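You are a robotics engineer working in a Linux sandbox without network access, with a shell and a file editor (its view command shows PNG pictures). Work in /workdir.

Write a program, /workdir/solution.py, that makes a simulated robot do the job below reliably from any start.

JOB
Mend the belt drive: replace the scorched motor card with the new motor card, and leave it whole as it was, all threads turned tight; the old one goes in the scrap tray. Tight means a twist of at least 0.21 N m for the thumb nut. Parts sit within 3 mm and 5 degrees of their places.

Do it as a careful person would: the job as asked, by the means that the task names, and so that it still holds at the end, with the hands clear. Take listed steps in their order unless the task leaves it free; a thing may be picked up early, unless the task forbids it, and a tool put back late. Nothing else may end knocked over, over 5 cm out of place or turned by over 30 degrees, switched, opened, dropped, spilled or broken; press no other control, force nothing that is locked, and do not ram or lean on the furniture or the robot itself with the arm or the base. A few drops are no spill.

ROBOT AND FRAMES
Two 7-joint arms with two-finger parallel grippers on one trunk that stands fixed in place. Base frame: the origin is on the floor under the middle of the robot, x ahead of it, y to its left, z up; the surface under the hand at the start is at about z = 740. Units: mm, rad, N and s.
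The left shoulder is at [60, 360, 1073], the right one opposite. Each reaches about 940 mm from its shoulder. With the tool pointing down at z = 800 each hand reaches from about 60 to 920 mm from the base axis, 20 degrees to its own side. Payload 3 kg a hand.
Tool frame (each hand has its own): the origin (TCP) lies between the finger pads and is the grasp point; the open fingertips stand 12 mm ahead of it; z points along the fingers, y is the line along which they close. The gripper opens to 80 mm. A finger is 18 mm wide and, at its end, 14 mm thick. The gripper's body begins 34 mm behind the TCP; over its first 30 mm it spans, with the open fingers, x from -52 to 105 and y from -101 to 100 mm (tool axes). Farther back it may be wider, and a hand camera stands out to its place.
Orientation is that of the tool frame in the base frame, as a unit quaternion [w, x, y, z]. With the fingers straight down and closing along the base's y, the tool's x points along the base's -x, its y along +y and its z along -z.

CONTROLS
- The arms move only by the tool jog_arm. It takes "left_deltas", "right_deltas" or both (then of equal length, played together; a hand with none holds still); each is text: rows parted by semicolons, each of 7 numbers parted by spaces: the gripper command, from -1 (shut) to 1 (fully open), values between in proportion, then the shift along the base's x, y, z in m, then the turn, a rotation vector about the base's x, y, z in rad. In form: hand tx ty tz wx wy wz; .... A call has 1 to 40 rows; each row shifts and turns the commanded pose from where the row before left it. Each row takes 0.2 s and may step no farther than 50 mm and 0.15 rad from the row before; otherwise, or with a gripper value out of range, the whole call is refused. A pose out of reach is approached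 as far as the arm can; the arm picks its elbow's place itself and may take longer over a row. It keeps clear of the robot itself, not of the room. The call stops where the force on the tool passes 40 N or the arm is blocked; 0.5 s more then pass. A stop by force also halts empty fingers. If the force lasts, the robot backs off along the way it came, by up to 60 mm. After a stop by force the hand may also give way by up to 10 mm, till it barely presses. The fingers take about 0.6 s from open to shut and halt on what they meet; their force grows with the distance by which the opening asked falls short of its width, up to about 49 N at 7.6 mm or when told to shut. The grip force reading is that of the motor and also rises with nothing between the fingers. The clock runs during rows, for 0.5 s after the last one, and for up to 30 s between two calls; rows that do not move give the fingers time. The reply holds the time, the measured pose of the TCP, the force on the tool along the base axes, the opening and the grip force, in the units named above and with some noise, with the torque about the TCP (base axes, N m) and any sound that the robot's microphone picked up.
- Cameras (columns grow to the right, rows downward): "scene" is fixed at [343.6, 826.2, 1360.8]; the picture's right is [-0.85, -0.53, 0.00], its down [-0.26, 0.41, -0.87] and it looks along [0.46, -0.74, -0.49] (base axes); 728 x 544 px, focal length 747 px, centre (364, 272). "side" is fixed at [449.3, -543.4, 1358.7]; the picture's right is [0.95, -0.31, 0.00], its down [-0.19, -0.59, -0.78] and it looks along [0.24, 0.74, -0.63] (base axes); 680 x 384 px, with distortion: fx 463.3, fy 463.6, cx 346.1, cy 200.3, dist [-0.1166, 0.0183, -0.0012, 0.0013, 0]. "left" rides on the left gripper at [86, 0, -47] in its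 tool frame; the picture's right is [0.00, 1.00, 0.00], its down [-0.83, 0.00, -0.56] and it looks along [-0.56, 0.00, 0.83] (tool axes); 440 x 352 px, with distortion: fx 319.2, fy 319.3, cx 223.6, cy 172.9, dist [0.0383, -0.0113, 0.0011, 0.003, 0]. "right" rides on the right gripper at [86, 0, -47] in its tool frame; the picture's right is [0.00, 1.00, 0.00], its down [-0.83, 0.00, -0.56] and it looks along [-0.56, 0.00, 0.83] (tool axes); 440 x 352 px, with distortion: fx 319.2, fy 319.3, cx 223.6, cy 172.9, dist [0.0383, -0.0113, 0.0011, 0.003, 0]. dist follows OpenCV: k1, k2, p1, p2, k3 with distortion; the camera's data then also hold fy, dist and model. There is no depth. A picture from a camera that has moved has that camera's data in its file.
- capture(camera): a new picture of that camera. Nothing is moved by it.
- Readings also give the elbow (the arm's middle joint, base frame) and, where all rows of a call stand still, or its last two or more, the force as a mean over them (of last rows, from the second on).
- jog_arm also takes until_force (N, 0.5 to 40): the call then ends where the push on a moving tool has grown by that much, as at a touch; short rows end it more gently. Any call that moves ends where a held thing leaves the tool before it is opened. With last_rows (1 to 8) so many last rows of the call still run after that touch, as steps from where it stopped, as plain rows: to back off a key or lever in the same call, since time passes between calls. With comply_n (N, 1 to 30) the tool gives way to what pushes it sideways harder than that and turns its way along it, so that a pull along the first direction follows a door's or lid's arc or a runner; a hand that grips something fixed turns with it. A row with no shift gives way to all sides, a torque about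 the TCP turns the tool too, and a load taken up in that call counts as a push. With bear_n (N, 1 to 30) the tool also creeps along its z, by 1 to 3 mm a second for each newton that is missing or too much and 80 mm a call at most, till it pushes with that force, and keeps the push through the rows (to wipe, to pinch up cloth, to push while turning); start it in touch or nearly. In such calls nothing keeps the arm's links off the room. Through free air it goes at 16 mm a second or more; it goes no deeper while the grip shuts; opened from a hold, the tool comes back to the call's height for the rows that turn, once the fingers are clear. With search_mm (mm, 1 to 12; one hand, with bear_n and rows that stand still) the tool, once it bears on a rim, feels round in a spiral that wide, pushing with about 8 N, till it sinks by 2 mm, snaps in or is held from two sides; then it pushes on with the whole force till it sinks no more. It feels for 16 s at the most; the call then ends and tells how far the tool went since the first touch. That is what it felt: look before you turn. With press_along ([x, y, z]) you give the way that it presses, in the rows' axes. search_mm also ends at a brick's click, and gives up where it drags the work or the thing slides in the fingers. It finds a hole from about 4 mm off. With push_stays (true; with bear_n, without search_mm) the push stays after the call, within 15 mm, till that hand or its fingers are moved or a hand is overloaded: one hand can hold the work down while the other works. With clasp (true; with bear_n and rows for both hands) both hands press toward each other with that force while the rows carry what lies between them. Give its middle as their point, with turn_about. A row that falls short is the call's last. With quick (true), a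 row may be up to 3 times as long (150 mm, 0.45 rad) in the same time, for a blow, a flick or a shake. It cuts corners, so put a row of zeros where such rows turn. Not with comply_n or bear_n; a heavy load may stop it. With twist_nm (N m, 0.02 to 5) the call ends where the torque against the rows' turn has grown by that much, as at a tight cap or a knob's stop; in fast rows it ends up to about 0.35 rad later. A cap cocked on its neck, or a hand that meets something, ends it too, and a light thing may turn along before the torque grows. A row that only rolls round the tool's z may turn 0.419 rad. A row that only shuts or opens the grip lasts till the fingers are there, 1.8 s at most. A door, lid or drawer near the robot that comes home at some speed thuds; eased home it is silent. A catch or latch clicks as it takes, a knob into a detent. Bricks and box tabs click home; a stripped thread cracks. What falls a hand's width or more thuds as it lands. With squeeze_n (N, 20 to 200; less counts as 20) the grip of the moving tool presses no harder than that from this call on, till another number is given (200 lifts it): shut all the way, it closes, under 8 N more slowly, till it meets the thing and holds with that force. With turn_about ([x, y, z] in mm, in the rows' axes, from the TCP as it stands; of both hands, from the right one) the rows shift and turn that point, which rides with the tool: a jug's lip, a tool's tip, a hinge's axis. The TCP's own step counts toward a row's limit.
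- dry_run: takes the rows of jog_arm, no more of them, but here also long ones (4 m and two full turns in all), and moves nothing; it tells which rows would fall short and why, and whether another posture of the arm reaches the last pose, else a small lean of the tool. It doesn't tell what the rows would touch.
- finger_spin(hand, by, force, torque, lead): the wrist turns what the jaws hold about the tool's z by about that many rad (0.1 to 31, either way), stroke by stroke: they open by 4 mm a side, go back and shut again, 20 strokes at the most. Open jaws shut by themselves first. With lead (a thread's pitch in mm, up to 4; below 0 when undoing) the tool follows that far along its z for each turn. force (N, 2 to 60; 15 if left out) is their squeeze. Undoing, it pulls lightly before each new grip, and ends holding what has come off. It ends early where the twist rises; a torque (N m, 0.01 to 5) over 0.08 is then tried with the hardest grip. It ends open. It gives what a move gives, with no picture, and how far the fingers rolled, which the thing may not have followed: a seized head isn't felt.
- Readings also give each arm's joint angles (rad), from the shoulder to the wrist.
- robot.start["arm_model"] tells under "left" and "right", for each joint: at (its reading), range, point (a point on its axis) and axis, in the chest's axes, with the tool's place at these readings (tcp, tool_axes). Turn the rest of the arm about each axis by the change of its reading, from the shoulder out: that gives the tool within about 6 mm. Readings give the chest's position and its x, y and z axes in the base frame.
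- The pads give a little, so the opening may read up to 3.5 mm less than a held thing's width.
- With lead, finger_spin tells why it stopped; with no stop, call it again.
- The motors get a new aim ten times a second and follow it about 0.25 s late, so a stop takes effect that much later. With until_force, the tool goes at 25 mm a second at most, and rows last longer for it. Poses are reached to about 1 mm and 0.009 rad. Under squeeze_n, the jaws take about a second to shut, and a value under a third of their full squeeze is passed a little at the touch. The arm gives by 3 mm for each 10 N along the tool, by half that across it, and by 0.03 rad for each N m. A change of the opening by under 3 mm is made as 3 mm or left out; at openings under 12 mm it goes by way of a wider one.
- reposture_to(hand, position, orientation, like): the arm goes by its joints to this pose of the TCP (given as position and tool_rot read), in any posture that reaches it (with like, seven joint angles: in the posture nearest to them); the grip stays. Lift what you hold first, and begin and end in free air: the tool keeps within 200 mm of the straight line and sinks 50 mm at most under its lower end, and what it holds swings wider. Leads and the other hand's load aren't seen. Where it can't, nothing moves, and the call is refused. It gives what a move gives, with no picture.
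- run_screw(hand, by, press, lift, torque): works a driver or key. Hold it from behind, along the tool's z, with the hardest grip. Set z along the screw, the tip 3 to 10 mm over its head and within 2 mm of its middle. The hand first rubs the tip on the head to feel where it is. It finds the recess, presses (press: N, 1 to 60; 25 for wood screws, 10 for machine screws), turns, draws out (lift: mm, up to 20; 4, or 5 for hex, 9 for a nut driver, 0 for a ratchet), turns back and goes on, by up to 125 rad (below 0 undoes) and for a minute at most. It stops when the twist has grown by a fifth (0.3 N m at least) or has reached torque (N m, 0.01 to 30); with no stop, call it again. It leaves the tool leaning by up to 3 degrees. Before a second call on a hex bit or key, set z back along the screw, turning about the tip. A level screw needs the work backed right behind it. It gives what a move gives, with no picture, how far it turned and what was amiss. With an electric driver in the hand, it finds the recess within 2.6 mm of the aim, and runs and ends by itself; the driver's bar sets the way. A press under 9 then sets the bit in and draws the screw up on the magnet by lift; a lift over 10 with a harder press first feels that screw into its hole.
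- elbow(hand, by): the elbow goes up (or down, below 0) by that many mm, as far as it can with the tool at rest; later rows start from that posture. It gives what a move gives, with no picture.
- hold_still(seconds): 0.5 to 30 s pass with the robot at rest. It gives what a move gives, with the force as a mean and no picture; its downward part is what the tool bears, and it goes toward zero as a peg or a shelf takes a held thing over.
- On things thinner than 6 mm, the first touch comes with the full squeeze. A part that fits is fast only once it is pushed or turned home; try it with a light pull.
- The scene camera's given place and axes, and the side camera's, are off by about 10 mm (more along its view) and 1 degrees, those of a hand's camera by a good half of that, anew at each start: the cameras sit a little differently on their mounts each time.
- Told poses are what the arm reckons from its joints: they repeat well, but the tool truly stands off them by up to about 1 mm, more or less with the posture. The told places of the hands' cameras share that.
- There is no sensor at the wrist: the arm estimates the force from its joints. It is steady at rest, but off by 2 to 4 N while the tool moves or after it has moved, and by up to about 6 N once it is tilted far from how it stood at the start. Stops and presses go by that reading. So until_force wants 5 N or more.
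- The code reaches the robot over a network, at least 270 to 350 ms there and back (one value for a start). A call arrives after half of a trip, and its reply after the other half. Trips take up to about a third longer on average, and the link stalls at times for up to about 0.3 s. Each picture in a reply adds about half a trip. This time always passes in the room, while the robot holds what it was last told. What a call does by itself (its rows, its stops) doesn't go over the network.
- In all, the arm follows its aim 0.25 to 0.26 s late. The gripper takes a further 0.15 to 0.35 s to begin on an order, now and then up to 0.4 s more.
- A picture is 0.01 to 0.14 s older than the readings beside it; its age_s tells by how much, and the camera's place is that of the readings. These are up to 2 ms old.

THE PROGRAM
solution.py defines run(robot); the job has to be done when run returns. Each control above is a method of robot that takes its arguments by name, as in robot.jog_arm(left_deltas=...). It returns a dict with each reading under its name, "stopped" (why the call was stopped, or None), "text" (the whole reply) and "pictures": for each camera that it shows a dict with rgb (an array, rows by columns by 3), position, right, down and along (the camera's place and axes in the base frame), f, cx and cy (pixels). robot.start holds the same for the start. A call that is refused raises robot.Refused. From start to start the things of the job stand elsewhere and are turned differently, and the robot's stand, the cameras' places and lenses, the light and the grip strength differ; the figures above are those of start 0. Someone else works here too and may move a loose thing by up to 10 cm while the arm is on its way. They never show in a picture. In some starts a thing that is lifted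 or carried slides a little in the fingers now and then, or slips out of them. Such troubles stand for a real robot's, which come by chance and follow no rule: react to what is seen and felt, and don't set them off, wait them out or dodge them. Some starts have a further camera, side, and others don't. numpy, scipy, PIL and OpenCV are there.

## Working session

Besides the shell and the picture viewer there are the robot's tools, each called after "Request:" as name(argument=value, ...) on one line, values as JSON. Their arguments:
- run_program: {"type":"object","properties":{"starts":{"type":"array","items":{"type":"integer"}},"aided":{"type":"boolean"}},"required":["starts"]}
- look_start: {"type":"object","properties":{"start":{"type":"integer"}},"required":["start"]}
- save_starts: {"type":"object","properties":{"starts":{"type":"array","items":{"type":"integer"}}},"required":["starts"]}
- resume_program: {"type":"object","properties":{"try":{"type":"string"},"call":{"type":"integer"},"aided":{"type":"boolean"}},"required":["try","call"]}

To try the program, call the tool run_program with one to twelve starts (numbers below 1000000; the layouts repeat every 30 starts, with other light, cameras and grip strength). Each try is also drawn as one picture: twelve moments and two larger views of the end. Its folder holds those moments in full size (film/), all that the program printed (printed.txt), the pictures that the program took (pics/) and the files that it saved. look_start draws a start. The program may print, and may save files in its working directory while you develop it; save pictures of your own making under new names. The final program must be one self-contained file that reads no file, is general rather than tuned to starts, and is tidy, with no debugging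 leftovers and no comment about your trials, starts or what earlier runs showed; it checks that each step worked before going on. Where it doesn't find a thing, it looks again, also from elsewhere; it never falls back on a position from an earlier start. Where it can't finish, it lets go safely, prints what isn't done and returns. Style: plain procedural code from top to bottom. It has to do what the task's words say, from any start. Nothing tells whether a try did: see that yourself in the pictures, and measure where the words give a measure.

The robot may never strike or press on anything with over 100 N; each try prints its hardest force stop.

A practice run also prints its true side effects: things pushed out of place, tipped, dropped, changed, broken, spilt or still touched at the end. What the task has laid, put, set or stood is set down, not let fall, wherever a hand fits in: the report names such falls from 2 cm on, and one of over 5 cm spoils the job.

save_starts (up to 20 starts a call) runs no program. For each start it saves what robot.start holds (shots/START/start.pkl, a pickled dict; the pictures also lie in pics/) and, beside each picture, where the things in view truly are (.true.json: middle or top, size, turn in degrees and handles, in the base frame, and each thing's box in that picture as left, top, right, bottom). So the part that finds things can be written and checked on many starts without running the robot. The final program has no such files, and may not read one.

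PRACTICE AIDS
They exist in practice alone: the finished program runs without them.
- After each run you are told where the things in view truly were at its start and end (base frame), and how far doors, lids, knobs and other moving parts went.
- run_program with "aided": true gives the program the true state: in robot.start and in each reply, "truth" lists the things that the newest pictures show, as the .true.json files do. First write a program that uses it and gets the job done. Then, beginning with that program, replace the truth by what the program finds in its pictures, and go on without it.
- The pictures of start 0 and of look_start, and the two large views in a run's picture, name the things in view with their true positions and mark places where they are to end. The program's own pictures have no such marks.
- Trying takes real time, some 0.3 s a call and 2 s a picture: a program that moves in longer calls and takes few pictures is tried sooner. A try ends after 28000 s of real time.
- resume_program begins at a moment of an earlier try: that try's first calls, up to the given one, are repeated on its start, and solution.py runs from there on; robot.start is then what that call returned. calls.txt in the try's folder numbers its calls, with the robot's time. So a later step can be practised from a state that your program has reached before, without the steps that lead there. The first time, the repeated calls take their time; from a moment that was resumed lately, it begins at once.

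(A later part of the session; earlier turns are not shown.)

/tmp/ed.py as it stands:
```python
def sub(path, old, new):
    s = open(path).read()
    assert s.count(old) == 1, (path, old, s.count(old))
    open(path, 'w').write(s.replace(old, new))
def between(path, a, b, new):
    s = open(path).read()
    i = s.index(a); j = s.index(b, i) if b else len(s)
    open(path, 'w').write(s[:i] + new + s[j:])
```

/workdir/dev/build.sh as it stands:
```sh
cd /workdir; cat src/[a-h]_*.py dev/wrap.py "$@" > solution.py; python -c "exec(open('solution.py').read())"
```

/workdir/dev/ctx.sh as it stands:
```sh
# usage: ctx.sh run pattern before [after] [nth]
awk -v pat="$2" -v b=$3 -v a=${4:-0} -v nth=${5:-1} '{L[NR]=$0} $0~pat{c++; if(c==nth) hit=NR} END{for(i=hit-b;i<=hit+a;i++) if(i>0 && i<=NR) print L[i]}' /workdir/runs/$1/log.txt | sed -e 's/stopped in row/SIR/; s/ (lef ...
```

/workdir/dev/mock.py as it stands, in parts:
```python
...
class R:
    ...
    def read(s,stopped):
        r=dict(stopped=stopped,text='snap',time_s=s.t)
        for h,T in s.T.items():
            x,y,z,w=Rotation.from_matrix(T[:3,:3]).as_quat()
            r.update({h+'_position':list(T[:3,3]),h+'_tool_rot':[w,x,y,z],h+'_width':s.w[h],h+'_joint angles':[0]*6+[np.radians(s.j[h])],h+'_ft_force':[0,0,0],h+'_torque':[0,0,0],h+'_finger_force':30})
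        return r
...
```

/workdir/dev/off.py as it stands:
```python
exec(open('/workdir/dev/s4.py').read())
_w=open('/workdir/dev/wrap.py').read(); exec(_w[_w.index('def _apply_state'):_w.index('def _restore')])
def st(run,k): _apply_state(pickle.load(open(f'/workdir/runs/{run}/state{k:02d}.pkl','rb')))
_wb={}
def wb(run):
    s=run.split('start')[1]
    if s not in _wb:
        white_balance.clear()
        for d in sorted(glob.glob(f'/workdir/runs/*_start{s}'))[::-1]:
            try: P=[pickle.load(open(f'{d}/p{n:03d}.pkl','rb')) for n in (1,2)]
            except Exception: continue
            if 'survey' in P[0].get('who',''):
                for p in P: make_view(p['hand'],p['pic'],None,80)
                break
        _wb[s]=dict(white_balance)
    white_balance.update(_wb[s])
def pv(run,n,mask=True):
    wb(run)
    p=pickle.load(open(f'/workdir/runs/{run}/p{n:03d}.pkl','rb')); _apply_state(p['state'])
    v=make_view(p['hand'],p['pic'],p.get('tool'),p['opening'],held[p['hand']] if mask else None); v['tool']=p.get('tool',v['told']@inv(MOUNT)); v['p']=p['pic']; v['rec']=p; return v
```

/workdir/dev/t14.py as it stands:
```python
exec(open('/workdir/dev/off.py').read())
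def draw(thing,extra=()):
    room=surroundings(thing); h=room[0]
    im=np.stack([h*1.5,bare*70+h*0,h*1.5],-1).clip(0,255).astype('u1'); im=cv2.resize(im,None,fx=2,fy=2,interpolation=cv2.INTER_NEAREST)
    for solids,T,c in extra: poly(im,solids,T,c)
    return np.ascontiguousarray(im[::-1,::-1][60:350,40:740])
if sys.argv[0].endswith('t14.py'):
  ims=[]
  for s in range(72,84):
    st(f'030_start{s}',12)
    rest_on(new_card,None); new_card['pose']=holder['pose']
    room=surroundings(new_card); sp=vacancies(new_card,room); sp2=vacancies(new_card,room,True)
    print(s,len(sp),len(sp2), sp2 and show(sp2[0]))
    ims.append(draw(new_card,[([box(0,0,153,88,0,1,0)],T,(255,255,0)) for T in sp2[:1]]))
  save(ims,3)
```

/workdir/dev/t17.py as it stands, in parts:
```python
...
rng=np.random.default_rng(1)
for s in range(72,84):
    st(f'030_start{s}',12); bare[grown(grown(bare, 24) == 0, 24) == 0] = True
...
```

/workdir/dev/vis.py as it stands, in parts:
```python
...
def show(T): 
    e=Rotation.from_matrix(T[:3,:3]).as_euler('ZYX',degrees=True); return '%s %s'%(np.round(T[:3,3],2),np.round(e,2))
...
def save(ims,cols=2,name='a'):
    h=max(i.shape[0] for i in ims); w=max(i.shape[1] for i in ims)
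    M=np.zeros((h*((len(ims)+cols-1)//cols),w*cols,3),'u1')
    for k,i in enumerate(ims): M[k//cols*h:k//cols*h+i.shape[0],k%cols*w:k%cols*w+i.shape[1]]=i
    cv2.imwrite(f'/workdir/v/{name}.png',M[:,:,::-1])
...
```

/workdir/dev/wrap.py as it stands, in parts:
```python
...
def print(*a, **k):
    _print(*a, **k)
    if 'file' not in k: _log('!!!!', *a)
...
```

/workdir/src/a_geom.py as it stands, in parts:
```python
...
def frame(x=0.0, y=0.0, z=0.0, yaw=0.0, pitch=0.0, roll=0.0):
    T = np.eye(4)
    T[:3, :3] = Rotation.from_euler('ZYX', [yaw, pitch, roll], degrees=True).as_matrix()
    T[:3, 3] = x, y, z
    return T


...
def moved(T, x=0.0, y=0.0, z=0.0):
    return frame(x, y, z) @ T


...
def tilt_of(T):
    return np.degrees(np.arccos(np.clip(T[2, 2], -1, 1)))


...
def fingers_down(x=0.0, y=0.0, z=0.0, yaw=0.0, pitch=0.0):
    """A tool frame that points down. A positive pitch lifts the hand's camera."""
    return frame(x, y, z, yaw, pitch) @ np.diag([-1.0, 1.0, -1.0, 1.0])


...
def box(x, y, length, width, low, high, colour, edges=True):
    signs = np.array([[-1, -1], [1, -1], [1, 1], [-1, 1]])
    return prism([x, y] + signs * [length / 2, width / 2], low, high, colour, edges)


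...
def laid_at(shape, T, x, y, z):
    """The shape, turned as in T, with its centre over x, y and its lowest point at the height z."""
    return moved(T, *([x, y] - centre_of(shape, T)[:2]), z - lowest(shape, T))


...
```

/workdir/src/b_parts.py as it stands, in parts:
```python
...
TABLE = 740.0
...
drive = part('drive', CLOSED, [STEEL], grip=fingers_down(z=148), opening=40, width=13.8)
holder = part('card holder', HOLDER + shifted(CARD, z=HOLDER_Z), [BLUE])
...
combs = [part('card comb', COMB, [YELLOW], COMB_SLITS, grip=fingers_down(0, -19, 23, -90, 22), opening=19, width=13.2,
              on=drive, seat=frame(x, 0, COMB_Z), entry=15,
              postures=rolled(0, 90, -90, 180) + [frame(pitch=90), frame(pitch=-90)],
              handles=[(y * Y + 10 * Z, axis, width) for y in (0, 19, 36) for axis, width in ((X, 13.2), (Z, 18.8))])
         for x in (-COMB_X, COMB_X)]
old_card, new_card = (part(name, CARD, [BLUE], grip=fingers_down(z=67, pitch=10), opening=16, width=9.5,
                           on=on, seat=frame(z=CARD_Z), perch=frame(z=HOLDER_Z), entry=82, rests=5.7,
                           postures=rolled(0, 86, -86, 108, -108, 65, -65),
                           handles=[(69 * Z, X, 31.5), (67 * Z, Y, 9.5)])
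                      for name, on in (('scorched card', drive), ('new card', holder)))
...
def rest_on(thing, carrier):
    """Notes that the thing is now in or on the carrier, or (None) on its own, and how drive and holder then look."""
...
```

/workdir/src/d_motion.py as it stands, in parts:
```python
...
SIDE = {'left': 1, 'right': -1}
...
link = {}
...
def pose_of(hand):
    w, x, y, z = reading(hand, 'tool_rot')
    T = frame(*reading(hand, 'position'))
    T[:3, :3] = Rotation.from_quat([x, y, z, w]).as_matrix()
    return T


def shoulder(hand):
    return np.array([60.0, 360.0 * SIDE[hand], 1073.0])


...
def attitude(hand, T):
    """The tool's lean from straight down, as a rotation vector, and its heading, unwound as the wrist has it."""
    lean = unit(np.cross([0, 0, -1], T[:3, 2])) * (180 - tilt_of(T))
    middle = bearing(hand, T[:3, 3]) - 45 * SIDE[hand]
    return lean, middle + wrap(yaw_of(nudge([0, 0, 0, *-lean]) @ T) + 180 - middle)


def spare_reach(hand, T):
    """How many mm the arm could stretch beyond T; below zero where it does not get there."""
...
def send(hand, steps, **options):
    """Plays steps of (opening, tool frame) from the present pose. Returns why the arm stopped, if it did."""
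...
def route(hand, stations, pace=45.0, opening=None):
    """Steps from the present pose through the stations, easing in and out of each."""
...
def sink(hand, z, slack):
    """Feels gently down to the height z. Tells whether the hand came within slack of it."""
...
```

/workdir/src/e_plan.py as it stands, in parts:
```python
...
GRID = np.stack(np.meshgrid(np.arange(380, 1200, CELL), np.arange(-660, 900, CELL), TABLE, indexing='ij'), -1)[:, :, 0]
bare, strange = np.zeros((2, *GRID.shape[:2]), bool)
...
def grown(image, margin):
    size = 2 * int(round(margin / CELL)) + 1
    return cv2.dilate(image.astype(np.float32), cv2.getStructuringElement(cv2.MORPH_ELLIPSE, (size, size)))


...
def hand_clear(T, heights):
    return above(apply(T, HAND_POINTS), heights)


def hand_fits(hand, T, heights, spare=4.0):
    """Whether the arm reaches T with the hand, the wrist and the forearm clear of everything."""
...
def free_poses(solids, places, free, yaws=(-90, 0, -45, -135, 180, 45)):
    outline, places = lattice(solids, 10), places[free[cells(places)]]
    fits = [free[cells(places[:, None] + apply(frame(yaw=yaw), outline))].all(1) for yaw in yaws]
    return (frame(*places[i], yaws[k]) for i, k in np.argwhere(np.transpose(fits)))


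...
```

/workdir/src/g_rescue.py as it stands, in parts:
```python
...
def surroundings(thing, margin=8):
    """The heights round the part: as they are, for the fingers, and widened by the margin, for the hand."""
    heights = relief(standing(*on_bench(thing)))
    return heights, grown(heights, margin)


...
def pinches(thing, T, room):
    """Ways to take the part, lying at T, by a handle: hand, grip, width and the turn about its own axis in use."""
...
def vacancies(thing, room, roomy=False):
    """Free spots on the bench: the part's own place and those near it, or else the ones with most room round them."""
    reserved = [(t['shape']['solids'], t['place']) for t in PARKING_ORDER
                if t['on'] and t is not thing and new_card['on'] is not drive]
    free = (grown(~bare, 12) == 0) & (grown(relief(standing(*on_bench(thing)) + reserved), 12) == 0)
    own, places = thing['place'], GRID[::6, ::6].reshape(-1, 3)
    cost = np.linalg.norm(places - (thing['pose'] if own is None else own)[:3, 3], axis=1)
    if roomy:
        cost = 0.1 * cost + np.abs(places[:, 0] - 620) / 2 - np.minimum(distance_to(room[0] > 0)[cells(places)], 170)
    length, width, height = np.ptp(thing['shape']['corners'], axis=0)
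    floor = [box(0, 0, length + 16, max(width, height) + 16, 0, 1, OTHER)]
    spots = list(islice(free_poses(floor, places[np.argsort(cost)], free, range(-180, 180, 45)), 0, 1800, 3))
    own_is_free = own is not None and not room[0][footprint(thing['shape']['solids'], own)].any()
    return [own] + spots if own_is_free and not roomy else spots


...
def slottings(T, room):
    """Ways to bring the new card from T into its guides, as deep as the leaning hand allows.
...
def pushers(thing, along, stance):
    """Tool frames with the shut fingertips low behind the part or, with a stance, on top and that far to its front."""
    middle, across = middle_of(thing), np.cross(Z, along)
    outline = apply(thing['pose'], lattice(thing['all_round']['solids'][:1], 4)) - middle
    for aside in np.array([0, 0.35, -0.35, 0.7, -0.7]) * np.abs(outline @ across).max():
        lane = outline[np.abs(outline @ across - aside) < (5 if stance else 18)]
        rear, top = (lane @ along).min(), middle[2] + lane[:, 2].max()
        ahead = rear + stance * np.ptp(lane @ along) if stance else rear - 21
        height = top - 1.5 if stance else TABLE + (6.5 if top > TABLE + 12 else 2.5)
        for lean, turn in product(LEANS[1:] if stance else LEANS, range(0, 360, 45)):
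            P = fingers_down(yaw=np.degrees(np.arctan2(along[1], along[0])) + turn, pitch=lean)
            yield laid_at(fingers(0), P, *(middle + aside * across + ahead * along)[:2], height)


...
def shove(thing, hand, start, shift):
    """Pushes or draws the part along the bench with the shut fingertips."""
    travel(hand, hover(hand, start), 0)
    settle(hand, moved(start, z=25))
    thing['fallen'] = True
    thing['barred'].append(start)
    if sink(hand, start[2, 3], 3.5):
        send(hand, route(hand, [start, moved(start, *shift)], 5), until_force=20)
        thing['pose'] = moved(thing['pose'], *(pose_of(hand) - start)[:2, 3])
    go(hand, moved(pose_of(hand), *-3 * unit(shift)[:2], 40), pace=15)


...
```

```bash
cd /workdir && grep -v 'PIC\|go<travel\|go<settle\|679.0, -[23].0, 814' runs/035_start93/log.txt | sed -E 's/e [-0-9. ]+\|[-0-9. ]+F/F/; s/ j[-0-9 ]+/ /' | cut -c1-190 | uniq | head -110
```

```text
==== STEP 0 refit card comb t=0 call=280
   locate card comb 3 6 0.98 (733.1 145.3 746.3|89.0 83.5 6.7)
     TRUE card comb [734.0, 154.0, 749.0] 90.0 84 [740.0, 757.0]
   rescue card comb None
   shove card comb None
!!!! Setback: the card comb cannot be taken where it lies.
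   locate card comb 3 6 0.85 (732.5 144.8 747.3|81.7 90.0 0.0)
     TRUE card comb [734.0, 154.0, 749.0] 90.0 84 [740.0, 757.0]
   rescue card comb None
   shove card comb None
!!!! Setback: the card comb cannot be taken where it lies.
   locate card comb 3 6 0.86 (732.5 144.8 747.3|81.8 90.0 0.0)
     TRUE card comb [734.0, 154.0, 749.0] 90.0 84 [740.0, 757.0]
   rescue card comb None
   shove card comb None
!!!! Setback: the card comb cannot be taken where it lies.
   locate card comb 3 6 0.85 (732.7 144.6 747.3|81.6 90.0 0.0)
     TRUE card comb [734.0, 154.0, 749.0] 90.0 84 [740.0, 757.0]
   rescue card comb None
   shove card comb None
!!!! Setback: the card comb cannot be taken where it lies.
   locate card comb 3 6 0.86 (732.7 144.8 747.3|81.8 90.0 0.0)
     TRUE card comb [734.0, 154.0, 749.0] 90.0 84 [740.0, 757.0]
   rescue card comb None
   shove card comb None
!!!! Setback: the card comb cannot be taken where it lies.
   locate card comb 3 6 0.84 (732.7 145.0 747.3|81.5 90.0 0.0)
     TRUE card comb [734.0, 154.0, 749.0] 90.0 84 [740.0, 757.0]
   rescue card comb None
   shove card comb ('left', '(734.7 158.3 767.7|-100.0 -42.0 -180.0)', array([49.24, -8.68,  0.  ]))
#319 875/275 l feel<sink<shove [735.1, 158.5, 771.2] y80 l42 F 2 -1 -0 Tz -0.07 w 0.0 34.8 ['stopped in row 17 (left hand): FORCE, as far along as t']
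#320 877/279 l shove<make_ready<refit [752.0, 156.7, 770.5] y80 l42 F 3 -1 -2 Tz -0.18 w 1.5 3.6 ['stopped in row 7 (left hand): the force on the tool passed its limit at 40 N (the readings 
#321 878/281 l go<shove<make_ready [748.8, 157.6, 810.6] y80 l42 F 3 -1 -2 Tz -0.36 w 0.0 0.0 
   locate card comb 3 6 0.89 (737.7 143.2 747.3|82.1 90.0 0.0)
     TRUE card comb [739.0, 152.0, 747.0] -97.0 90 [740.0, 754.0]
   rescue card comb None
   shove card comb None
!!!! Setback: the card comb cannot be taken where it lies.
   locate card comb 3 6 0.88 (737.6 143.2 747.3|82.4 90.0 0.0)
     TRUE card comb [739.0, 152.0, 747.0] -97.0 90 [740.0, 754.0]
   rescue card comb None
   shove card comb ('left', '(739.4 156.8 767.7|-100.0 -42.0 -180.0)', array([49.24, -8.68,  0.  ]))
#337 941/369 l feel<sink<shove [739.2, 157.1, 769.2] y80 l42 F 2 0 0 Tz 0.12 w 0.0 35.9 ['stopped in row 17 (left hand): FORCE, as far along as t']
#338 944/373 l shove<make_ready<refit [788.8, 148.4, 769.2] y80 l42 F 0 0 5 Tz -0.03 w 0.0 36.3 
#339 946/375 l go<shove<make_ready [786.0, 148.4, 807.3] y80 l42 F 2 -0 -3 Tz -0.12 w 0.0 36.1 
   locate card comb 3 6 0.95 (753.4 139.9 747.3|81.3 90.0 0.0)
     TRUE card comb [755.0, 149.0, 747.0] -99.0 90 [740.0, 754.0]
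   rescue card comb None
   rescue card comb ('left', 'pinch', '(790.5 144.4 754.0|171.3 0.0 180.0)', 18.8, 'target', '(634.4 588.0 747.3|-180.0 -90.0 0.0)', 'tool', '(644.4 552.0 754.0|90.0 0.0 180.0)')
#348 998/456 l go<descend<rescue [790.7, 143.9, 815.7] y-9 l0 F 2 -0 -1 Tz -0.06 w 31.2 0.1 
#350 1003/459 l feel<sink<descend [790.7, 144.1, 753.6] y-9 l0 F 3 1 -1 Tz -0.01 w 31.2 0.1 
   close-up card comb 0.94 0.79
#352 1005/462 l set_jaws<grasp<rescue [790.7, 144.2, 753.7] y-9 l0 F 4 1 -1 Tz 0.0 w 18.2 46.9 
   took card comb (753.4 139.9 747.3|-98.7 -90.0 0.0) [ 0.24  0.   -0.3   0.   -0.25  0.  ]
#353 1008/466 l feel<lift<rescue [790.4, 144.4, 773.6] y-9 l0 F 2 -1 -1 Tz -0.21 w 18.2 46.9 
#354 1010/470 l go<lift<rescue [790.4, 144.5, 935.2] y-9 l0 F 3 -0 0 Tz -0.04 w 18.2 46.8 
!!!! Setback: the card comb slipped out of the fingers.
#357 1017/481 l set_jaws<recover [644.8, 551.3, 804.3] y-90 l0 F 3 1 -1 Tz -0.05 w 9.9 0.0 
#358 1024/486 l feel<recover [645.1, 551.5, 935.5] y-90 l0 F 3 0 -0 Tz -0.34 w 9.9 0.0 
   locate card comb 3 6 0.99 (637.0 587.1 747.3|3.9 90.0 0.0)
     TRUE card comb [647.0, 587.0, 747.0] 179.0 90 [740.0, 754.0]
   rescue card comb ('left', 'pinch', '(648.3 568.9 756.9|93.9 -42.0 180.0)', 18.8, 'target', '(644.0 578.4 782.0|180.0 0.0 90.0)', 'tool', '(634.4 588.4 801.0|180.0 48.0 180.0)')
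#366 1048/511 l go<descend<rescue [648.6, 569.0, 817.1] y-86 l42 F 1 2 2 Tz -0.15 w 30.4 0.0 
#370 1056/518 l feel<sink<descend [648.6, 569.2, 756.5] y-86 l42 F 1 1 0 Tz 0.03 w 30.4 0.0 
   close-up card comb 0.91 0.76
#372 1058/521 l set_jaws<grasp<rescue [648.5, 569.1, 756.6] y-86 l42 F 1 0 1 Tz -0.01 w 18.2 47.2 
   took card comb (637.0 587.1 747.3|-176.1 -90.0 0.0) [ 0.06  0.   -0.4   0.   -0.16  0.  ]
#373 1060/524 l feel<lift<rescue [648.6, 568.5, 776.2] y-86 l42 F 3 2 1 Tz -0.26 w 18.2 47.0 
#374 1063/528 l go<lift<rescue [648.1, 568.7, 928.8] y-86 l42 F 3 2 0 Tz -0.2 w 18.2 47.0 
#377 1076/545 l feel<sink<lower [633.4, 588.9, 800.5] y0 l48 F 2 1 3 Tz -0.01 w 18.2 47.1 
#378 1078/546 l set_jaws<let_go<put [633.4, 589.0, 798.8] y0 l48 F 2 0 1 Tz -0.19 w 23.9 0.1 
#379 1080/548 l go<let_go<put [633.3, 588.9, 839.3] y0 l48 F 4 1 1 Tz -0.65 w 23.9 0.1 
   locate card comb 3 6 0.98 (643.0 580.0 782.0|3.2 0.0 -90.0)
     TRUE card comb [643.0, 589.0, 782.0] 0.0 90 [740.0, 824.0]
   rescue card comb ('left', 'pinch', '(642.4 590.0 788.6|93.2 23.0 180.0)', 13.2, 'target', '(644.0 585.0 752.8|180.0 0.0 18.0)', 'tool', '(644.0 581.9 764.3|90.0 -49.0 -180.0)')
#388 1103/574 l go<descend<rescue [642.6, 590.0, 848.5] y-87 l23 F 3 -1 -0 Tz 0.1 w 25.5 0.1 
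#390 1108/579 l feel<sink<descend [641.7, 591.0, 790.1] y-87 l23 F 2 0 3 Tz 0.2 w 25.5 0.0 
   close-up card comb 0.89 0.43
#392 1110/582 l set_jaws<grasp<rescue [641.8, 590.9, 790.2] y-87 l23 F 3 1 5 Tz 0.09 w 13.7 47.6 
   took card comb (643.0 580.0 782.0|-176.8 0.0 90.0) [-0.23  0.    1.87  0.   -0.16  0.  ]
#393 1114/591 l feel<lift<rescue [642.1, 590.4, 848.9] y-87 l23 F 3 0 -1 Tz -0.42 w 13.7 47.1 
#394 1116/596 l go<lift<rescue [641.8, 590.1, 959.8] y-87 l23 F 4 0 -1 Tz -0.32 w 13.7 46.4 
#397 1127/615 l feel<sink<lower [644.4, 581.2, 765.6] y-90 l49 F 3 2 3 Tz 0.25 w 13.7 46.8 ['stopped in row 19 (left hand): FORCE, as far along as t']
#398 1129/618 l set_jaws<let_go<put [644.4, 581.2, 765.6] y-90 l49 F 2 2 3 Tz 0.26 w 18.6 0.0 
#399 1130/619 l go<let_go<put [644.5, 581.0, 805.4] y-90 l49 F 2 2 1 Tz -0.18 w 18.6 0.0 
   locate card comb 3 6 0.95 (644.2 583.8 740.0|0.2 0.0 0.0)
     TRUE card comb [644.0, 583.0, 749.0] 0.0 0 [740.0, 759.0]
   recognise drive True (679.1 39.8 740.0|-90.5 0.0 0.0) edge 0.71 like 0.59 share 0.83
     TRUE drive chassis [679.0, 39.0, 810.0] -90.0 0 [740.0, 881.0]
   recognise card comb True (644.8 584.1 740.0|-180.0 0.0 0.0) edge 1.00 like 1.00 share 1.00
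     TRUE card comb [644.0, 583.0, 749.0] 0.0 0 [740.0, 759.0]
#411 1162/652 l go<descend<reach_for [644.8, 564.9, 823.9] y-90 l22 F 2 1 0 Tz 0.02 w 18.6 0.1 
#413 1167/659 l feel<sink<descend [645.0, 565.5, 763.3] y-90 l22 F 4 3 1 Tz 0.23 w 18.6 0.2 
   close-up card comb 0.97 0.87
#415 1169/662 l set_jaws<grasp<pick [644.9, 565.0, 763.0] y-90 l22 F 4 2 0 Tz 0.09 w 12.9 47.4 
   took card comb (644.8 584.1 740.0|-180.0 0.0 0.0) [ 0.11  0.    0.05  0.   -0.19  0.  ]
#416 1171/665 l feel<lift<pick [644.8, 565.2, 773.4] y-90 l22 F 3 0 -1 Tz -0.19 w 12.9 46.6 
#417 1174/671 l go<lift<pick [644.7, 565.2, 932.4] y-90 l22 F 3 2 0 Tz -0.14 w 12.9 46.5 
   grasp card comb [-1.06  0.47  0.81  0.   -0.08 -0.16] ['1.00', '1.00', '1.00', '1.00'] (645.0 583.6 908.3|-179.6 -0.1 -0.1)
     TRUE card comb [645.0, 583.0, 919.0] 1.0 0 [909.0, 929.0]
   grasp card comb [-1.26  0.53  0.01  0.   -0.31 -0.18] ['1.00', '1.00', '1.00', '1.00'] (679.4 81.9 910.4|-90.8 0.0 0.0)
     TRUE card comb [679.0, 81.0, 921.0] 89.0 1 [911.0, 930.0]
#422 1184/693 l feel<sink<lower [698.3, 81.3, 826.9] y-0 l22 F 3 0 2 Tz 0.25 w 12.9 47.1 
#423 1186/699 l feel<lower<put [698.4, 81.4, 826.8] y-0 l22 F 3 0 1 Tz 0.25 w 12.9 47.2 ['stopped in row 7 (left hand): FORCE, as far along as th']
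#424 1188/702 l set_jaws<let_go<put [698.4, 81.4, 826.8] y-0 l22 F 3 0 0 Tz 0.26 w 19.0 0.1 
#425 1190/704 l go<let_go<put [697.7, 81.0, 866.4] y-0 l22 F 2 1 0 Tz -0.09 w 19.0 0.0 
   recognise drive True (679.1 39.9 740.0|-90.5 0.0 0.0) edge 0.71 like 0.61 share 0.82
     TRUE drive chassis [679.0, 39.0, 810.0] -90.0 0 [740.0, 881.0]
   seated card comb None [ 0.19  0.18 -0.51 -0.71  0.03  0.37] 1.00
     TRUE card comb [680.0, 81.0, 814.0] 90.0 0 [804.0, 823.0]
```

```bash
cd /workdir && cat > /tmp/e6.py <<'EOF'
exec(open('/tmp/ed.py').read())
p='/workdir/src/g_rescue.py'
sub(p,'''    if sink(hand, start[2, 3], 3.5):
        send(hand, route(hand, [start, moved(start, *shift)], 5), until_force=20)
''','''    if sink(hand, start[2, 3], 7):
        pressing = moved(pose_of(hand), z=-1.5 if link['reading']['stopped'] else 0)
        send(hand, route(hand, [pressing, moved(pressing, *shift)], 5), until_force=20)
''')
sub(p,"height = top - 1.5 if stance","height = top - 3 if stance")
sub('/workdir/src/b_parts.py',"for y in (0, 19, 36)","for y in (0, 19, 38)")
EOF
python /tmp/e6.py; sh dev/build.sh; cat > dev/t22.py <<'EOF'
exec(open('/workdir/dev/t14.py').read())
st('032_start93',14); c=combs[0]
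c['pose']=frame(732.7,144.9,747.3,81.7,90,0)
for m in (8,0):
    room=surroundings(c,m)
    print(m,[len(pinches(c,moved(c['pose'],dx,-dx/5.5),room)) for dx in (0,15,30,50,70,90,130)])
room=surroundings(c,4)
for x in (780,800,820,840,860,880):
  print(x,end=' ')
  for yaw,lean in ((0,0),(180,15),(180,30),(180,42),(0,-15),(0,-23)):
    P=fingers_down(x,140,757,yaw-8,lean); print('|',lean,round(spare_reach('left',P)),'HF'[0]*int(not hand_clear(P,room[1])),'ok'*int(hand_fits('left',P,room[1],8)),end=' ')
  print()
EOF
python dev/t22.py
```

```text
8 [0, 0, 0, 0, 0, 0, 0]
0 [0, 2, 2, 4, 9, 9, 1]
780 | 0 34 H  | 15 78 H  | 30 106 H  | 42 116 H  | -15 78 H  | -23 95 H  
800 | 0 15 H  | 15 59 H  | 30 88 H  | 42 98 H  | -15 59 H  | -23 77 H  
820 | 0 -4 H  | 15 40  ok | 30 70 H  | 42 80 H  | -15 40 H  | -23 58 H  
840 | 0 -23   | 15 22   | 30 51 H  | 42 62 H  | -15 22 H  | -23 40 H  
860 | 0 -42   | 15 3   | 30 33   | 42 44 H  | -15 3 H  | -23 21 H  
880 | 0 -61   | 15 -16   | 30 14   | 42 26 H  | -15 -16   | -23 2   
```

```bash
cd /workdir && cat > dev/t23.py <<'EOF'
exec(open('/workdir/dev/t14.py').read())
ims=[]
for run in [f'028_start{s}' for s in range(60,72)]+[f'030_start{s}' for s in range(72,84)]+[f'032_start{s}' for s in range(84,96)]:
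    try: st(run,12)
    except Exception as e: continue
    bare[grown(grown(bare, 24) == 0, 24) == 0] = True
    rest_on(new_card,None); new_card['pose']=holder['pose']
    room=surroundings(new_card); sp=vacancies(new_card,room,True)
    good=0
    for T in sp[::6]:
        for r in (86,-86):
            S=laid_at(new_card['all_round'],T@frame(roll=r),*T[:3,3])
            good+=next(slottings(S,room),None) is not None
    print(run[4:],len(sp),good,end='; ',flush=True)
    if good<4: ims.append(draw(new_card,[([box(0,0,153,88,0,1,0)],T,(255,255,0)) for T in sp[:600:60]]))
save(ims,2)
EOF
timeout 570 python dev/t23.py
```

```text
start60 530 4; start62 562 2; start63 441 6; start64 600 6; start65 462 9; start66 498 10; start67 600 12; start68 529 28; start69 600 9; start70 539 2; start71 420 0; start72 600 27; start73 600 20; start74 581 6; start75 600 11; start76 600 22; start77 532 3; start78 600 7; start79 485 21; start80 600 14; start81 600 0; start82 600 12; start83 412 6; start84 600 7; start85 600 17; start86 511 3; start87 600 13; start88 600 16; start89 440 4; start90 416 3; start91 597 9; start92 600 5; start93 432 2; start94 600 9; start95 484 9; 
```

View /workdir/v/a.png

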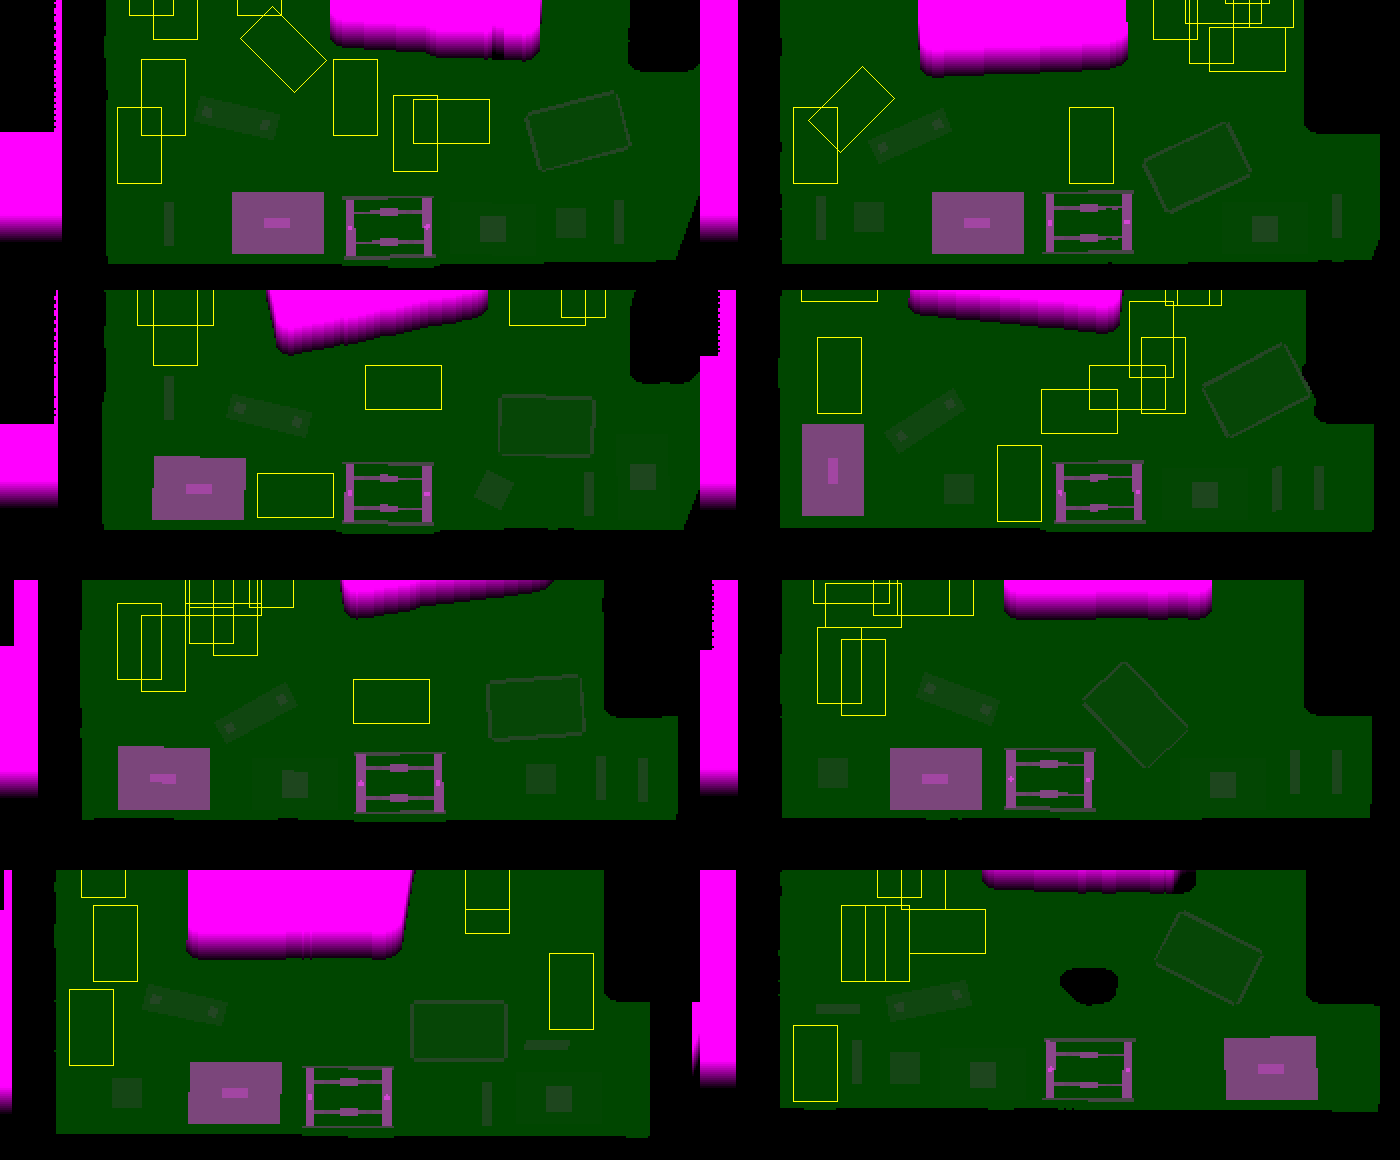

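```bash
cd /workdir && cat > /tmp/e7.py <<'EOF'
exec(open('/tmp/ed.py').read())
p='/workdir/src/g_rescue.py'
sub(p,'''    own, places = thing['place'], GRID[::6, ::6].reshape(-1, 3)
''','''    own, places = thing['place'], GRID[::5, ::5].reshape(-1, 3)
    places = places[np.min([np.linalg.norm(places - shoulder(hand), axis=1) for hand in SIDE], 0) < 870]
''')
EOF
python /tmp/e7.py; sh dev/build.sh; cat > dev/t24.py <<'EOF'
exec(open('/workdir/dev/t14.py').read())
for run in ('030_start81','028_start71'):
    st(run,12); rest_on(new_card,None); new_card['pose']=holder['pose']; room=surroundings(new_card)
    print(run,show(drive['pose']))
    hs=grown(room[0],4)
    for lean in (30,42):
      for short in (0,12,18):
        out=[]
        for flip in (0,180):
          for hand in SIDE:
            T=laid_at(new_card['all_round'],frame(roll=86),700,300,TABLE)
            for g in [p[1] for p in pinches(new_card,T,(room[0]*0,room[0]*0)) if tilt_of(p[1])>120 and abs(np.linalg.norm(attitude('left',T@p[1])[0])-lean)<5 and p[0]=='left']:
                P=drive['pose']@new_card['seat']@frame(z=short+5.7,yaw=flip)@g
                out.append('%s%.0f%s'%(hand[0],spare_reach(hand,P),'+' if hand_fits(hand,P,hs,12) else 'h' if not hand_clear(P,hs) else ''))
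        print(lean,short,*out)
EOF
(timeout 570 python dev/t23.py & python dev/t24.py > /tmp/b.txt 2>&1; wait); echo; cat /tmp/b.txt
```

```text
start60 97 8; start62 116 5; start63 16 0; start64 163 8; start65 74 5; start66 42 4; start67 118 12; start68 148 31; start69 136 7; start70 70 0; start71 8 0; start72 168 10; start73 141 12; start74 27 3; start75 111 7; start76 157 8; start77 45 3; start78 156 5; start79 125 8; start80 127 11; start81 20 0; start82 77 3; start83 82 7; start84 132 3; start85 119 10; start86 55 2; start87 213 11; start88 211 15; start89 35 2; start90 80 4; start91 125 7; start92 134 5; start93 16 0; start94 170 8; start95 78 4; 
030_start81 [671.98  19.02 740.  ] [-89.65   0.     0.  ]
30 0 l-102h l-102h r-118h r-118h l198h l198h r178h r178h
30 12 l-102 l-102 r-117 r-117 l201+ l201+ r181+ r181+
30 18 l-101 l-101 r-117 r-117 l203+ l203+ r183+ r183+
42 0 l-64h l-64h r-80h r-80h l192h l192h r172h r172h
42 12 l-64 l-64 r-80 r-80 l195+ l195+ r175+ r175+
42 18 l-63 l-63 r-80 r-80 l196+ l196+ r176+ r176+
028_start71 [670.99  41.3  740.  ] [-90.87   0.     0.  ]
30 0 l-96h l-96h r-124h r-124h l210h l210h r165h r165h
30 12 l-95 l-95 r-123 r-123 l214+ l214+ r168+ r168+
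30 18 l-94 l-94 r-123 r-123 l216+ l216+ r170+ r170+
42 0 l-56h l-56h r-87h r-87h l205h l205h r158h r158h
42 12 l-56 l-56 r-87 r-87 l208+ l208+ r161+ r161+
42 18 l-56 l-56 r-87 r-87 l210+ l210+ r162+ r162+
```

```bash
cd /workdir && cat > /tmp/e8.py <<'EOF'
exec(open('/tmp/ed.py').read())
p='/workdir/src/g_rescue.py'
sub(p,"for hand in SIDE], 0) < 870]","for hand in SIDE], 0) < 920]")
sub(p,'''    spots = list(islice(free_poses(floor, places[np.argsort(cost)], free, range(-180, 180, 45)), 0, 1800, 3))
''','''    spots = list(islice(free_poses(floor, places[np.argsort(cost)], free, range(-180, 180, 45)), 1790))
    spots = spots[::1 if len(spots) < 600 else 3]
''')
EOF
python /tmp/e8.py; sh dev/build.sh; sed -i 's/for s in range(72,84):/for s in map(int,sys.argv[1:]):/; s/st(f.030_start{s}.,12)/st(f"0{30 if s<84 else 32}_start{s}",12)/' dev/t17.py; (timeout 570 python -u dev/t17.py 84 85 86 87 88 89 90 91 > /tmp/a.txt & timeout 570 python -u dev/t17.py 92 94 95 82 83 93 81 > /tmp/b.txt 2>&1; wait); cat /tmp/a.txt /tmp/b.txt
```

```text
84 l0l30>12[1s] -(0)[1s] l0l30>12[1s] l23l30>12[1s] -(0)shove[2s] -(0)shove[3s] -(0)shove[2s] -(0)shove[3s]
85 l15l30>12[1s] l15l30>12[1s] l23l42>6[1s] l15l30>12[1s] -(0)shove[1s] -(0)shove[1s] l0l42>6[1s] -(0)shove[2s]
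86 -(0)[1s] -(2)[31s] -(0)[1s] -(2)[30s] -(0)[1s] -(0)[1s] l15l30>12[2s] -(0)[1s]
87 l0l30>12[1s] l0l30>12[1s] l0l30>12[1s] l0l30>12[1s] l0l42>6[1s] l15l42>6[2s] l42l42>6[3s] -(0)shove[2s]
88 l0l42>6[1s] l0l42>6[1s] l0l42>6[1s] l0l42>6[1s] l30>12[0s] l30>12[0s] l15l42>6[1s] -(0)shove[3s]
89 -(0)[1s] l23l0l42>6[22s] -(0)[1s] -(0)[1s] -(0)[2s] -(0)shove[4s] -(0)[1s] -(0)[1s]
90 l15l30>12[1s] l15l30>12[1s] l15l30>12[1s] l15l30>12[1s] -(0)shove[2s] -(0)shove[2s] l0l30>12[1s] -(0)shove[2s]
91 -(0)shove[2s] l15l30>12[1s] -(0)shove[5s] l15l30>12[1s] -(0)shove[3s] l15l42>6[2s] -(0)shove[3s] l0l30>12[1s]
92 l0l42>6[1s] -(0)[1s] l0l42>6[1s] l30l30>12[3s] l0l42>6[1s] -(0)shove[4s] -(0)shove[3s] -(0)shove[6s]
94 l23l42>6[1s] l0l30>12[1s] l0l42>6[1s] l0l42>6[1s] -(0)shove[2s] l0l42>6[1s] l15l42>6[1s] -(0)shove[3s]
95 l0l42>6[1s] l0l30>12[0s] l0l42>6[1s] l0l42>6[1s] l15l42>6[1s] l15l42>6[1s] l0l30>12[1s] l0l30>12[1s]
82 -(10)shove[54s] -(0)shove[29s] -(6)[49s] -(4)shove[46s] -(0)shove[1s] -(2)shove[33s] -(0)shove[17s] -(0)shove[2s]
83 l0l42>6[1s] l23l42>6[1s] l0l42>6[1s] l23l42>6[1s] l0l42>6[1s] -(0)shove[2s] -(0)shove[2s] -(0)shove[4s]
93 l0l30>12[0s] l15l30>12[1s] l0l30>12[0s] l15l30>12[1s] l15l30>12[1s] -(0)shove[2s] -(0)shove[1s] l15l30>12[1s]
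81 -(2)[22s] -(8)shove[43s] -(4)[25s] -(6)[37s] -(0)shove[2s] -(0)shove[2s] -(0)shove[1s] -(0)shove[2s]
```

```bash
cd /workdir; f(){ sh dev/ctx.sh "$1" "$2" $3 $4 1 400 | grep -v 'PIC\|go<travel<look' | sed -E "s/\|[-0-9. ]+ F/ F/; s/ j[-0-9 ]+/ /; s/'head pan[^]]*\]',?//" | cut -c1-165; echo; }; f 032_start85 'fingers missed' 10 12; f 032_start90 'does not come to rest' 30 3; f 032_start91 'not come down flat' 10 6;  f 032_start94 'not come down flat' 9 8; f 032_start88 'did not get round' 16 14
```

```text
   recognise fan plate True (620.6 -300.6 740.0|-90.3 0.0 0.0) edge 0.96 like 0.97 share 0.78
#310 r go<descend<reach_for [621.4, -301.5, 817.0] y90 l0 e 0.8 -0.9 0.0 F 2 1 -1 Tz -0.04 w 69.9 0.0 
#311 r go<settle<descend [619.8, -300.2, 779.1] y90 l0 e -0.8 0.4 0.1 F 1 1 0 Tz -0.08 w 69.9 0.0 
#312 r go<settle<descend [621.3, -300.0, 779.4] y90 l0 e 0.7 0.6 0.4 F 3 2 -2 Tz -0.16 w 69.9 0.2 
#313 r go<settle<descend [620.3, -301.2, 779.1] y90 l0 e -0.3 -0.6 0.1 F 1 1 -2 Tz 0.01 w 69.9 0.0 
#314 r feel<sink<descend [620.5, -301.3, 756.5] y90 l0 e 0.2 -0.1 -0.5 F 2 1 -1 Tz -0.08 w 69.9 0.0 
   close-up fan plate 0.21 0.62
#316 r set_jaws<grasp<pick [620.5, -301.4, 756.7] y90 l0 e 0.0 -0.1 0.2 F 2 1 -1 Tz -0.08 w 0.0 31.6 
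#317 r set_jaws<grasp<pick [620.6, -301.4, 756.7] y90 l0 e 0.1 0.0 0.0 F 2 1 -1 Tz -0.08 w 70.2 0.0 
!!!! Setback: the fingers missed the fan plate.
#318 r feel<recover [620.5, -301.5, 934.7] y90 l0 e -0.1 -0.1 -0.3 F 1 -0 -2 Tz -0.1 w 70.2 0.0 
#319 r go<travel<find_part [586.5, -304.6, 935.3] y6 l10 e 0.2 -0.4 0.1 F 1 0 -0 Tz 0.03 w 79.9 0.0 
   recognise fan plate False (620.6 -300.6 740.0|-90.3 0.0 0.0) edge 0.96 like 0.19 share 1.00
   locate fan plate 3 1 1.02 (631.9 -368.5 740.0|89.8 0.0 0.0)
#327 r go<travel<inspect [624.2, 41.3, 938.9] y90 l1 e -0.1 0.2 -0.1 F 1 -0 -2 Tz -0.09 w 79.9 0.0 

   seated card comb None [-0.21  0.06  0.31 -0.11 -0.1  -0.48] 1.00
==== STEP 14 refit card comb t=719 call=279
#280 r go<travel<find_part [576.0, -167.6, 935.2] y20 l10 e -0.3 0.6 0.6 F 0 0 0 Tz -0.05 w 79.8 0.0 
   recognise card comb True (607.8 -155.4 740.0|-89.6 0.0 0.0) edge 0.92 like 0.98 share 1.00
#282 r go<travel<travel [400.0, -520.3, 1099.4] y0 l0 e 0.0 -0.3 -0.6 F -1 2 -1 Tz -0.14 w 79.8 0.2 
#283 l go<travel<inspect [603.5, 164.5, 933.8] y-180 l22 e -0.9 0.4 0.6 F 2 1 1 Tz -0.04 w 79.8 0.2 
   recognise drive True (623.8 121.1 740.0|-90.3 0.0 0.0) edge 0.71 like 0.58 share 0.85
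#285 l go<travel<reach_for [589.6, -154.9, 852.5] y-180 l22 e 0.8 0.6 -0.5 F 1 -1 2 Tz -0.11 w 79.8 0.0 
   recognise card comb True (607.7 -156.3 740.0|-89.5 0.0 0.0) edge 0.91 like 0.99 share 1.00
#287 l go<descend<reach_for [588.1, -156.5, 822.9] y-180 l22 e -0.6 0.0 -0.1 F 2 0 2 Tz -0.13 w 18.5 0.1 
#288 l go<settle<descend [588.3, -156.8, 785.5] y-179 l22 e -0.4 -0.3 0.5 F 1 -0 1 Tz -0.04 w 18.5 0.1 
#289 l feel<sink<descend [589.1, -157.0, 763.1] y-179 l22 e 0.8 -0.2 0.1 F 0 0 2 Tz -0.02 w 18.5 0.1 
   close-up card comb 0.99 0.77
#291 l set_jaws<grasp<pick [588.9, -156.6, 762.2] y-179 l22 e -0.2 0.4 -0.9 F 0 -0 0 Tz -0.19 w 13.2 40.0 
   took card comb (607.7 -156.3 740.0|-89.5 0.0 0.0) [ 0.09  0.   -0.83  0.   -0.01  0.  ]
#292 l feel<lift<pick [588.9, -156.2, 772.7] y-179 l22 e 0.0 0.4 0.5 F 2 -1 0 Tz 0.0 w 13.2 39.6 
#293 l go<lift<pick [588.2, -156.5, 932.9] y-179 l22 e -0.7 -0.3 -0.3 F 2 -1 1 Tz -0.05 w 13.0 39.9 
   grasp card comb [ -3.27  -0.35   9.28   0.   -11.1   -0.  ] ['1.00', '0.97', '0.97', '1.00'] (602.9 -155.8 896.8|-89.2 0.3 -11.1)
#295 l go<travel<lower [603.2, 162.6, 942.1] y-180 l33 e 0.5 -0.3 -0.3 F 3 -0 2 Tz 0.02 w 13.0 40.2 
   grasp card comb [ -4.2   -0.47   9.98   0.   -11.85   0.05] ['0.86', '0.86', '0.86', '0.86'] (623.8 162.7 908.2|-90.5 -0.3 -0.9)
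#297 l go<settle<lower [603.1, 163.0, 853.0] y-180 l34 e 0.2 0.3 0.4 F 1 0 2 Tz -0.04 w 13.0 39.8 
#298 l feel<sink<lower [603.0, 162.8, 837.4] y-180 l34 e -0.1 -0.2 1.8 F 2 0 4 Tz -0.02 w 13.0 39.9 
#299 l feel<lower<put [602.3, 162.7, 832.0] y-180 l34 e -0.7 -0.1 -0.4 F 0 0 7 Tz -0.06 w 13.0 40.4 
#300 l go<lower<put [603.5, 162.8, 851.4] y-180 l34 e 0.6 0.1 -1.2 F 2 -0 2 Tz -0.14 w 13.0 40.4 
!!!! Setback: the card comb does not come to rest in its place.
#301 l feel<recover [603.2, 162.8, 942.9] y-180 l34 e -0.3 0.0 -0.8 F 1 -0 2 Tz -0.1 w 13.0 39.9 
#302 l go<travel<lower [587.3, -156.8, 943.9] y-180 l34 e 0.4 -0.3 0.5 F 1 -0 2 Tz -0.03 w 13.0 40.1 

   grasp fan plate [-0.37 -0.11 -0.38 -0.03 -0.   -0.54] ['0.74', '0.72', '0.69', '0.30'] (624.2 119.6 918.6|-89.9 -0.2 -0.0)
#151 r go<travel<lower [620.1, -252.5, 935.1] y90 l0 e 0.2 -0.1 0.1 F -1 1 -3 Tz 0.08 w 49.8 44.9 
   grasp fan plate [-0.32  0.05 -0.05 -0.13 -0.06 -0.63] ['0.69', '0.66', '0.69', '0.44'] (620.0 -252.2 918.1|-89.9 -0.2 -0.1)
#153 r go<settle<lower [620.0, -252.1, 782.0] y90 l0 e -0.0 0.2 0.0 F -1 -1 1 Tz 0.08 w 49.5 44.8 
#154 r feel<sink<lower [619.8, -252.6, 764.1] y90 l0 e -0.2 -0.5 9.1 F -3 -0 3 Tz 0.32 w 49.5 44.6 ['SIR 13: FORCE
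#155 r feel<sink<lower [619.8, -252.6, 764.1] y90 l0 e 0.0 0.0 9.1 F -2 0 1 Tz 0.17 w 49.5 44.3 ['SIR 5: FORCE
#156 r set_jaws<let_go<put [619.8, -252.7, 764.0] y90 l0 e 0.0 -0.1 -0.1 F -2 -0 2 Tz 0.12 w 69.6 0.1 
#157 r go<let_go<put [620.0, -252.4, 804.0] y90 l0 e 0.2 0.3 0.0 F 0 -1 -3 Tz 0.13 w 69.6 0.0 
!!!! Setback: the fan plate did not come down flat.
#158 r feel<recover [619.9, -252.6, 935.3] y90 l0 e -0.1 -0.2 0.3 F 0 0 -1 Tz 0.05 w 69.6 0.0 

#71 l go<put_down<park [631.7, 85.9, 912.3] y88 l0 e -0.2 0.6 -0.2 F 0 1 -1 Tz -0.21 w 26.8 38.2 
#72 l go<travel<lower [631.9, 84.7, 934.8] y-90 l0 e -0.0 -0.6 -0.2 F -0 0 -1 Tz -0.15 w 26.6 37.9 
   grasp thumb nut [0. 0. 0. 0. 0. 0.] ['0.81', '0.81', '0.81', '0.30'] (631.9 84.7 919.8|-89.8 0.0 0.0)
#74 l go<settle<lower [632.3, 85.2, 911.1] y-90 l0 e 0.4 -0.1 1.1 F 1 -1 -1 Tz -0.15 w 26.6 38.3 
#75 l feel<sink<lower [632.6, 85.2, 887.5] y-90 l0 e 0.3 0.0 4.5 F -0 -0 1 Tz -0.18 w 26.6 37.7 ['SIR 18: FORCE
#76 l feel<sink<lower [632.6, 85.2, 887.5] y-90 l0 e 0.0 0.0 4.5 F -0 -0 1 Tz -0.19 w 26.6 38.3 ['SIR 6: FORCE
#77 l set_jaws<let_go<put [632.6, 85.2, 887.5] y-90 l0 e 0.0 0.0 0.0 F -0 -0 1 Tz -0.18 w 41.6 0.0 
#78 l go<let_go<put [632.3, 85.3, 927.2] y-90 l0 e -0.3 0.1 -0.3 F 0 0 -0 Tz -0.16 w 41.6 0.0 
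!!!! Setback: the thumb nut did not come down flat.
#79 l feel<recover [631.9, 85.3, 934.9] y-90 l0 e -0.4 0.0 -0.1 F 0 -0 -1 Tz -0.12 w 41.6 0.1 
   locate thumb nut 3 4 0.75 (633.0 84.5 870.1|3.3 -1.3 -1.2)

   recognise drive True (624.2 80.5 740.0|-90.1 0.0 0.0) edge 0.76 like 0.63 share 0.88
   seated card comb None [ 0.41 -0.3  -0.8   0.41  0.07  0.14] 1.00
==== STEP 15 refit fan plate t=761 call=311
#312 l go<travel<find_part [585.2, 301.7, 935.3] y-6 l10 e -0.2 -1.0 0.1 F 0 -1 -2 Tz -0.05 w 80.0 0.1 []
   recognise fan plate True (619.9 299.0 740.0|-89.9 0.0 0.0) edge 1.00 like 0.98 share 1.00
#314 l go<travel<inspect [624.3, 80.7, 938.5] y-90 l0 e 0.1 0.2 -0.5 F 0 1 1 Tz 0.05 w 80.0 0.1 []
   recognise drive True (624.5 79.7 740.0|-90.0 0.0 0.0) edge 0.78 like 0.64 share 0.76
#316 l go<travel<reach_for [619.9, 299.6, 847.7] y-90 l0 e -0.0 0.6 0.7 F -0 1 0 Tz -0.02 w 80.0 0.0 []
   recognise fan plate True (619.9 299.0 740.0|-89.9 0.0 0.0) edge 0.98 like 0.99 share 0.78
#318 l go<descend<reach_for [619.7, 298.6, 816.5] y-90 l0 e -0.2 -0.4 -0.5 F -0 1 1 Tz 0.12 w 69.9 0.0 []
#319 l go<settle<descend [620.0, 298.7, 779.0] y-90 l0 e 0.1 -0.3 0.0 F -1 1 2 Tz 0.08 w 69.9 0.1 []
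#320 l feel<sink<descend [620.1, 299.2, 773.3] y-90 l0 e 0.1 0.5 16.3 F -1 1 1 Tz 0.04 w 69.9 0.1 [ 'SIR 8: FORCE
#321 l feel<sink<descend [620.2, 299.1, 773.4] y-90 l0 e 0.1 -0.1 16.4 F -1 1 2 Tz 0.06 w 69.9 0.0 [ 'SIR 4: FORCE
!!!! Setback: the fingers did not get round the fan plate.
#322 l feel<recover [619.6, 298.9, 935.1] y-90 l0 e -0.6 -0.2 0.1 F 0 -0 0 Tz 0.03 w 69.9 0.1 []
#323 l go<travel<find_part [586.1, 303.2, 934.8] y-6 l10 e 0.5 0.4 -0.4 F 0 1 -0 Tz -0.05 w 80.0 0.1 []
   recognise fan plate False (619.9 299.0 740.0|-89.9 0.0 0.0) edge 0.79 like 0.36 share 1.00
   locate fan plate 3 1 1.02 (663.9 271.1 740.0|91.2 0.0 0.0)
#331 l go<travel<inspect [624.2, 79.5, 939.6] y-90 l0 e -0.3 -0.2 0.6 F 0 0 0 Tz 0.09 w 80.0 0.1 []
   recognise drive True (624.8 80.2 740.0|-90.0 0.0 0.0) edge 0.78 like 0.65 share 0.75
```

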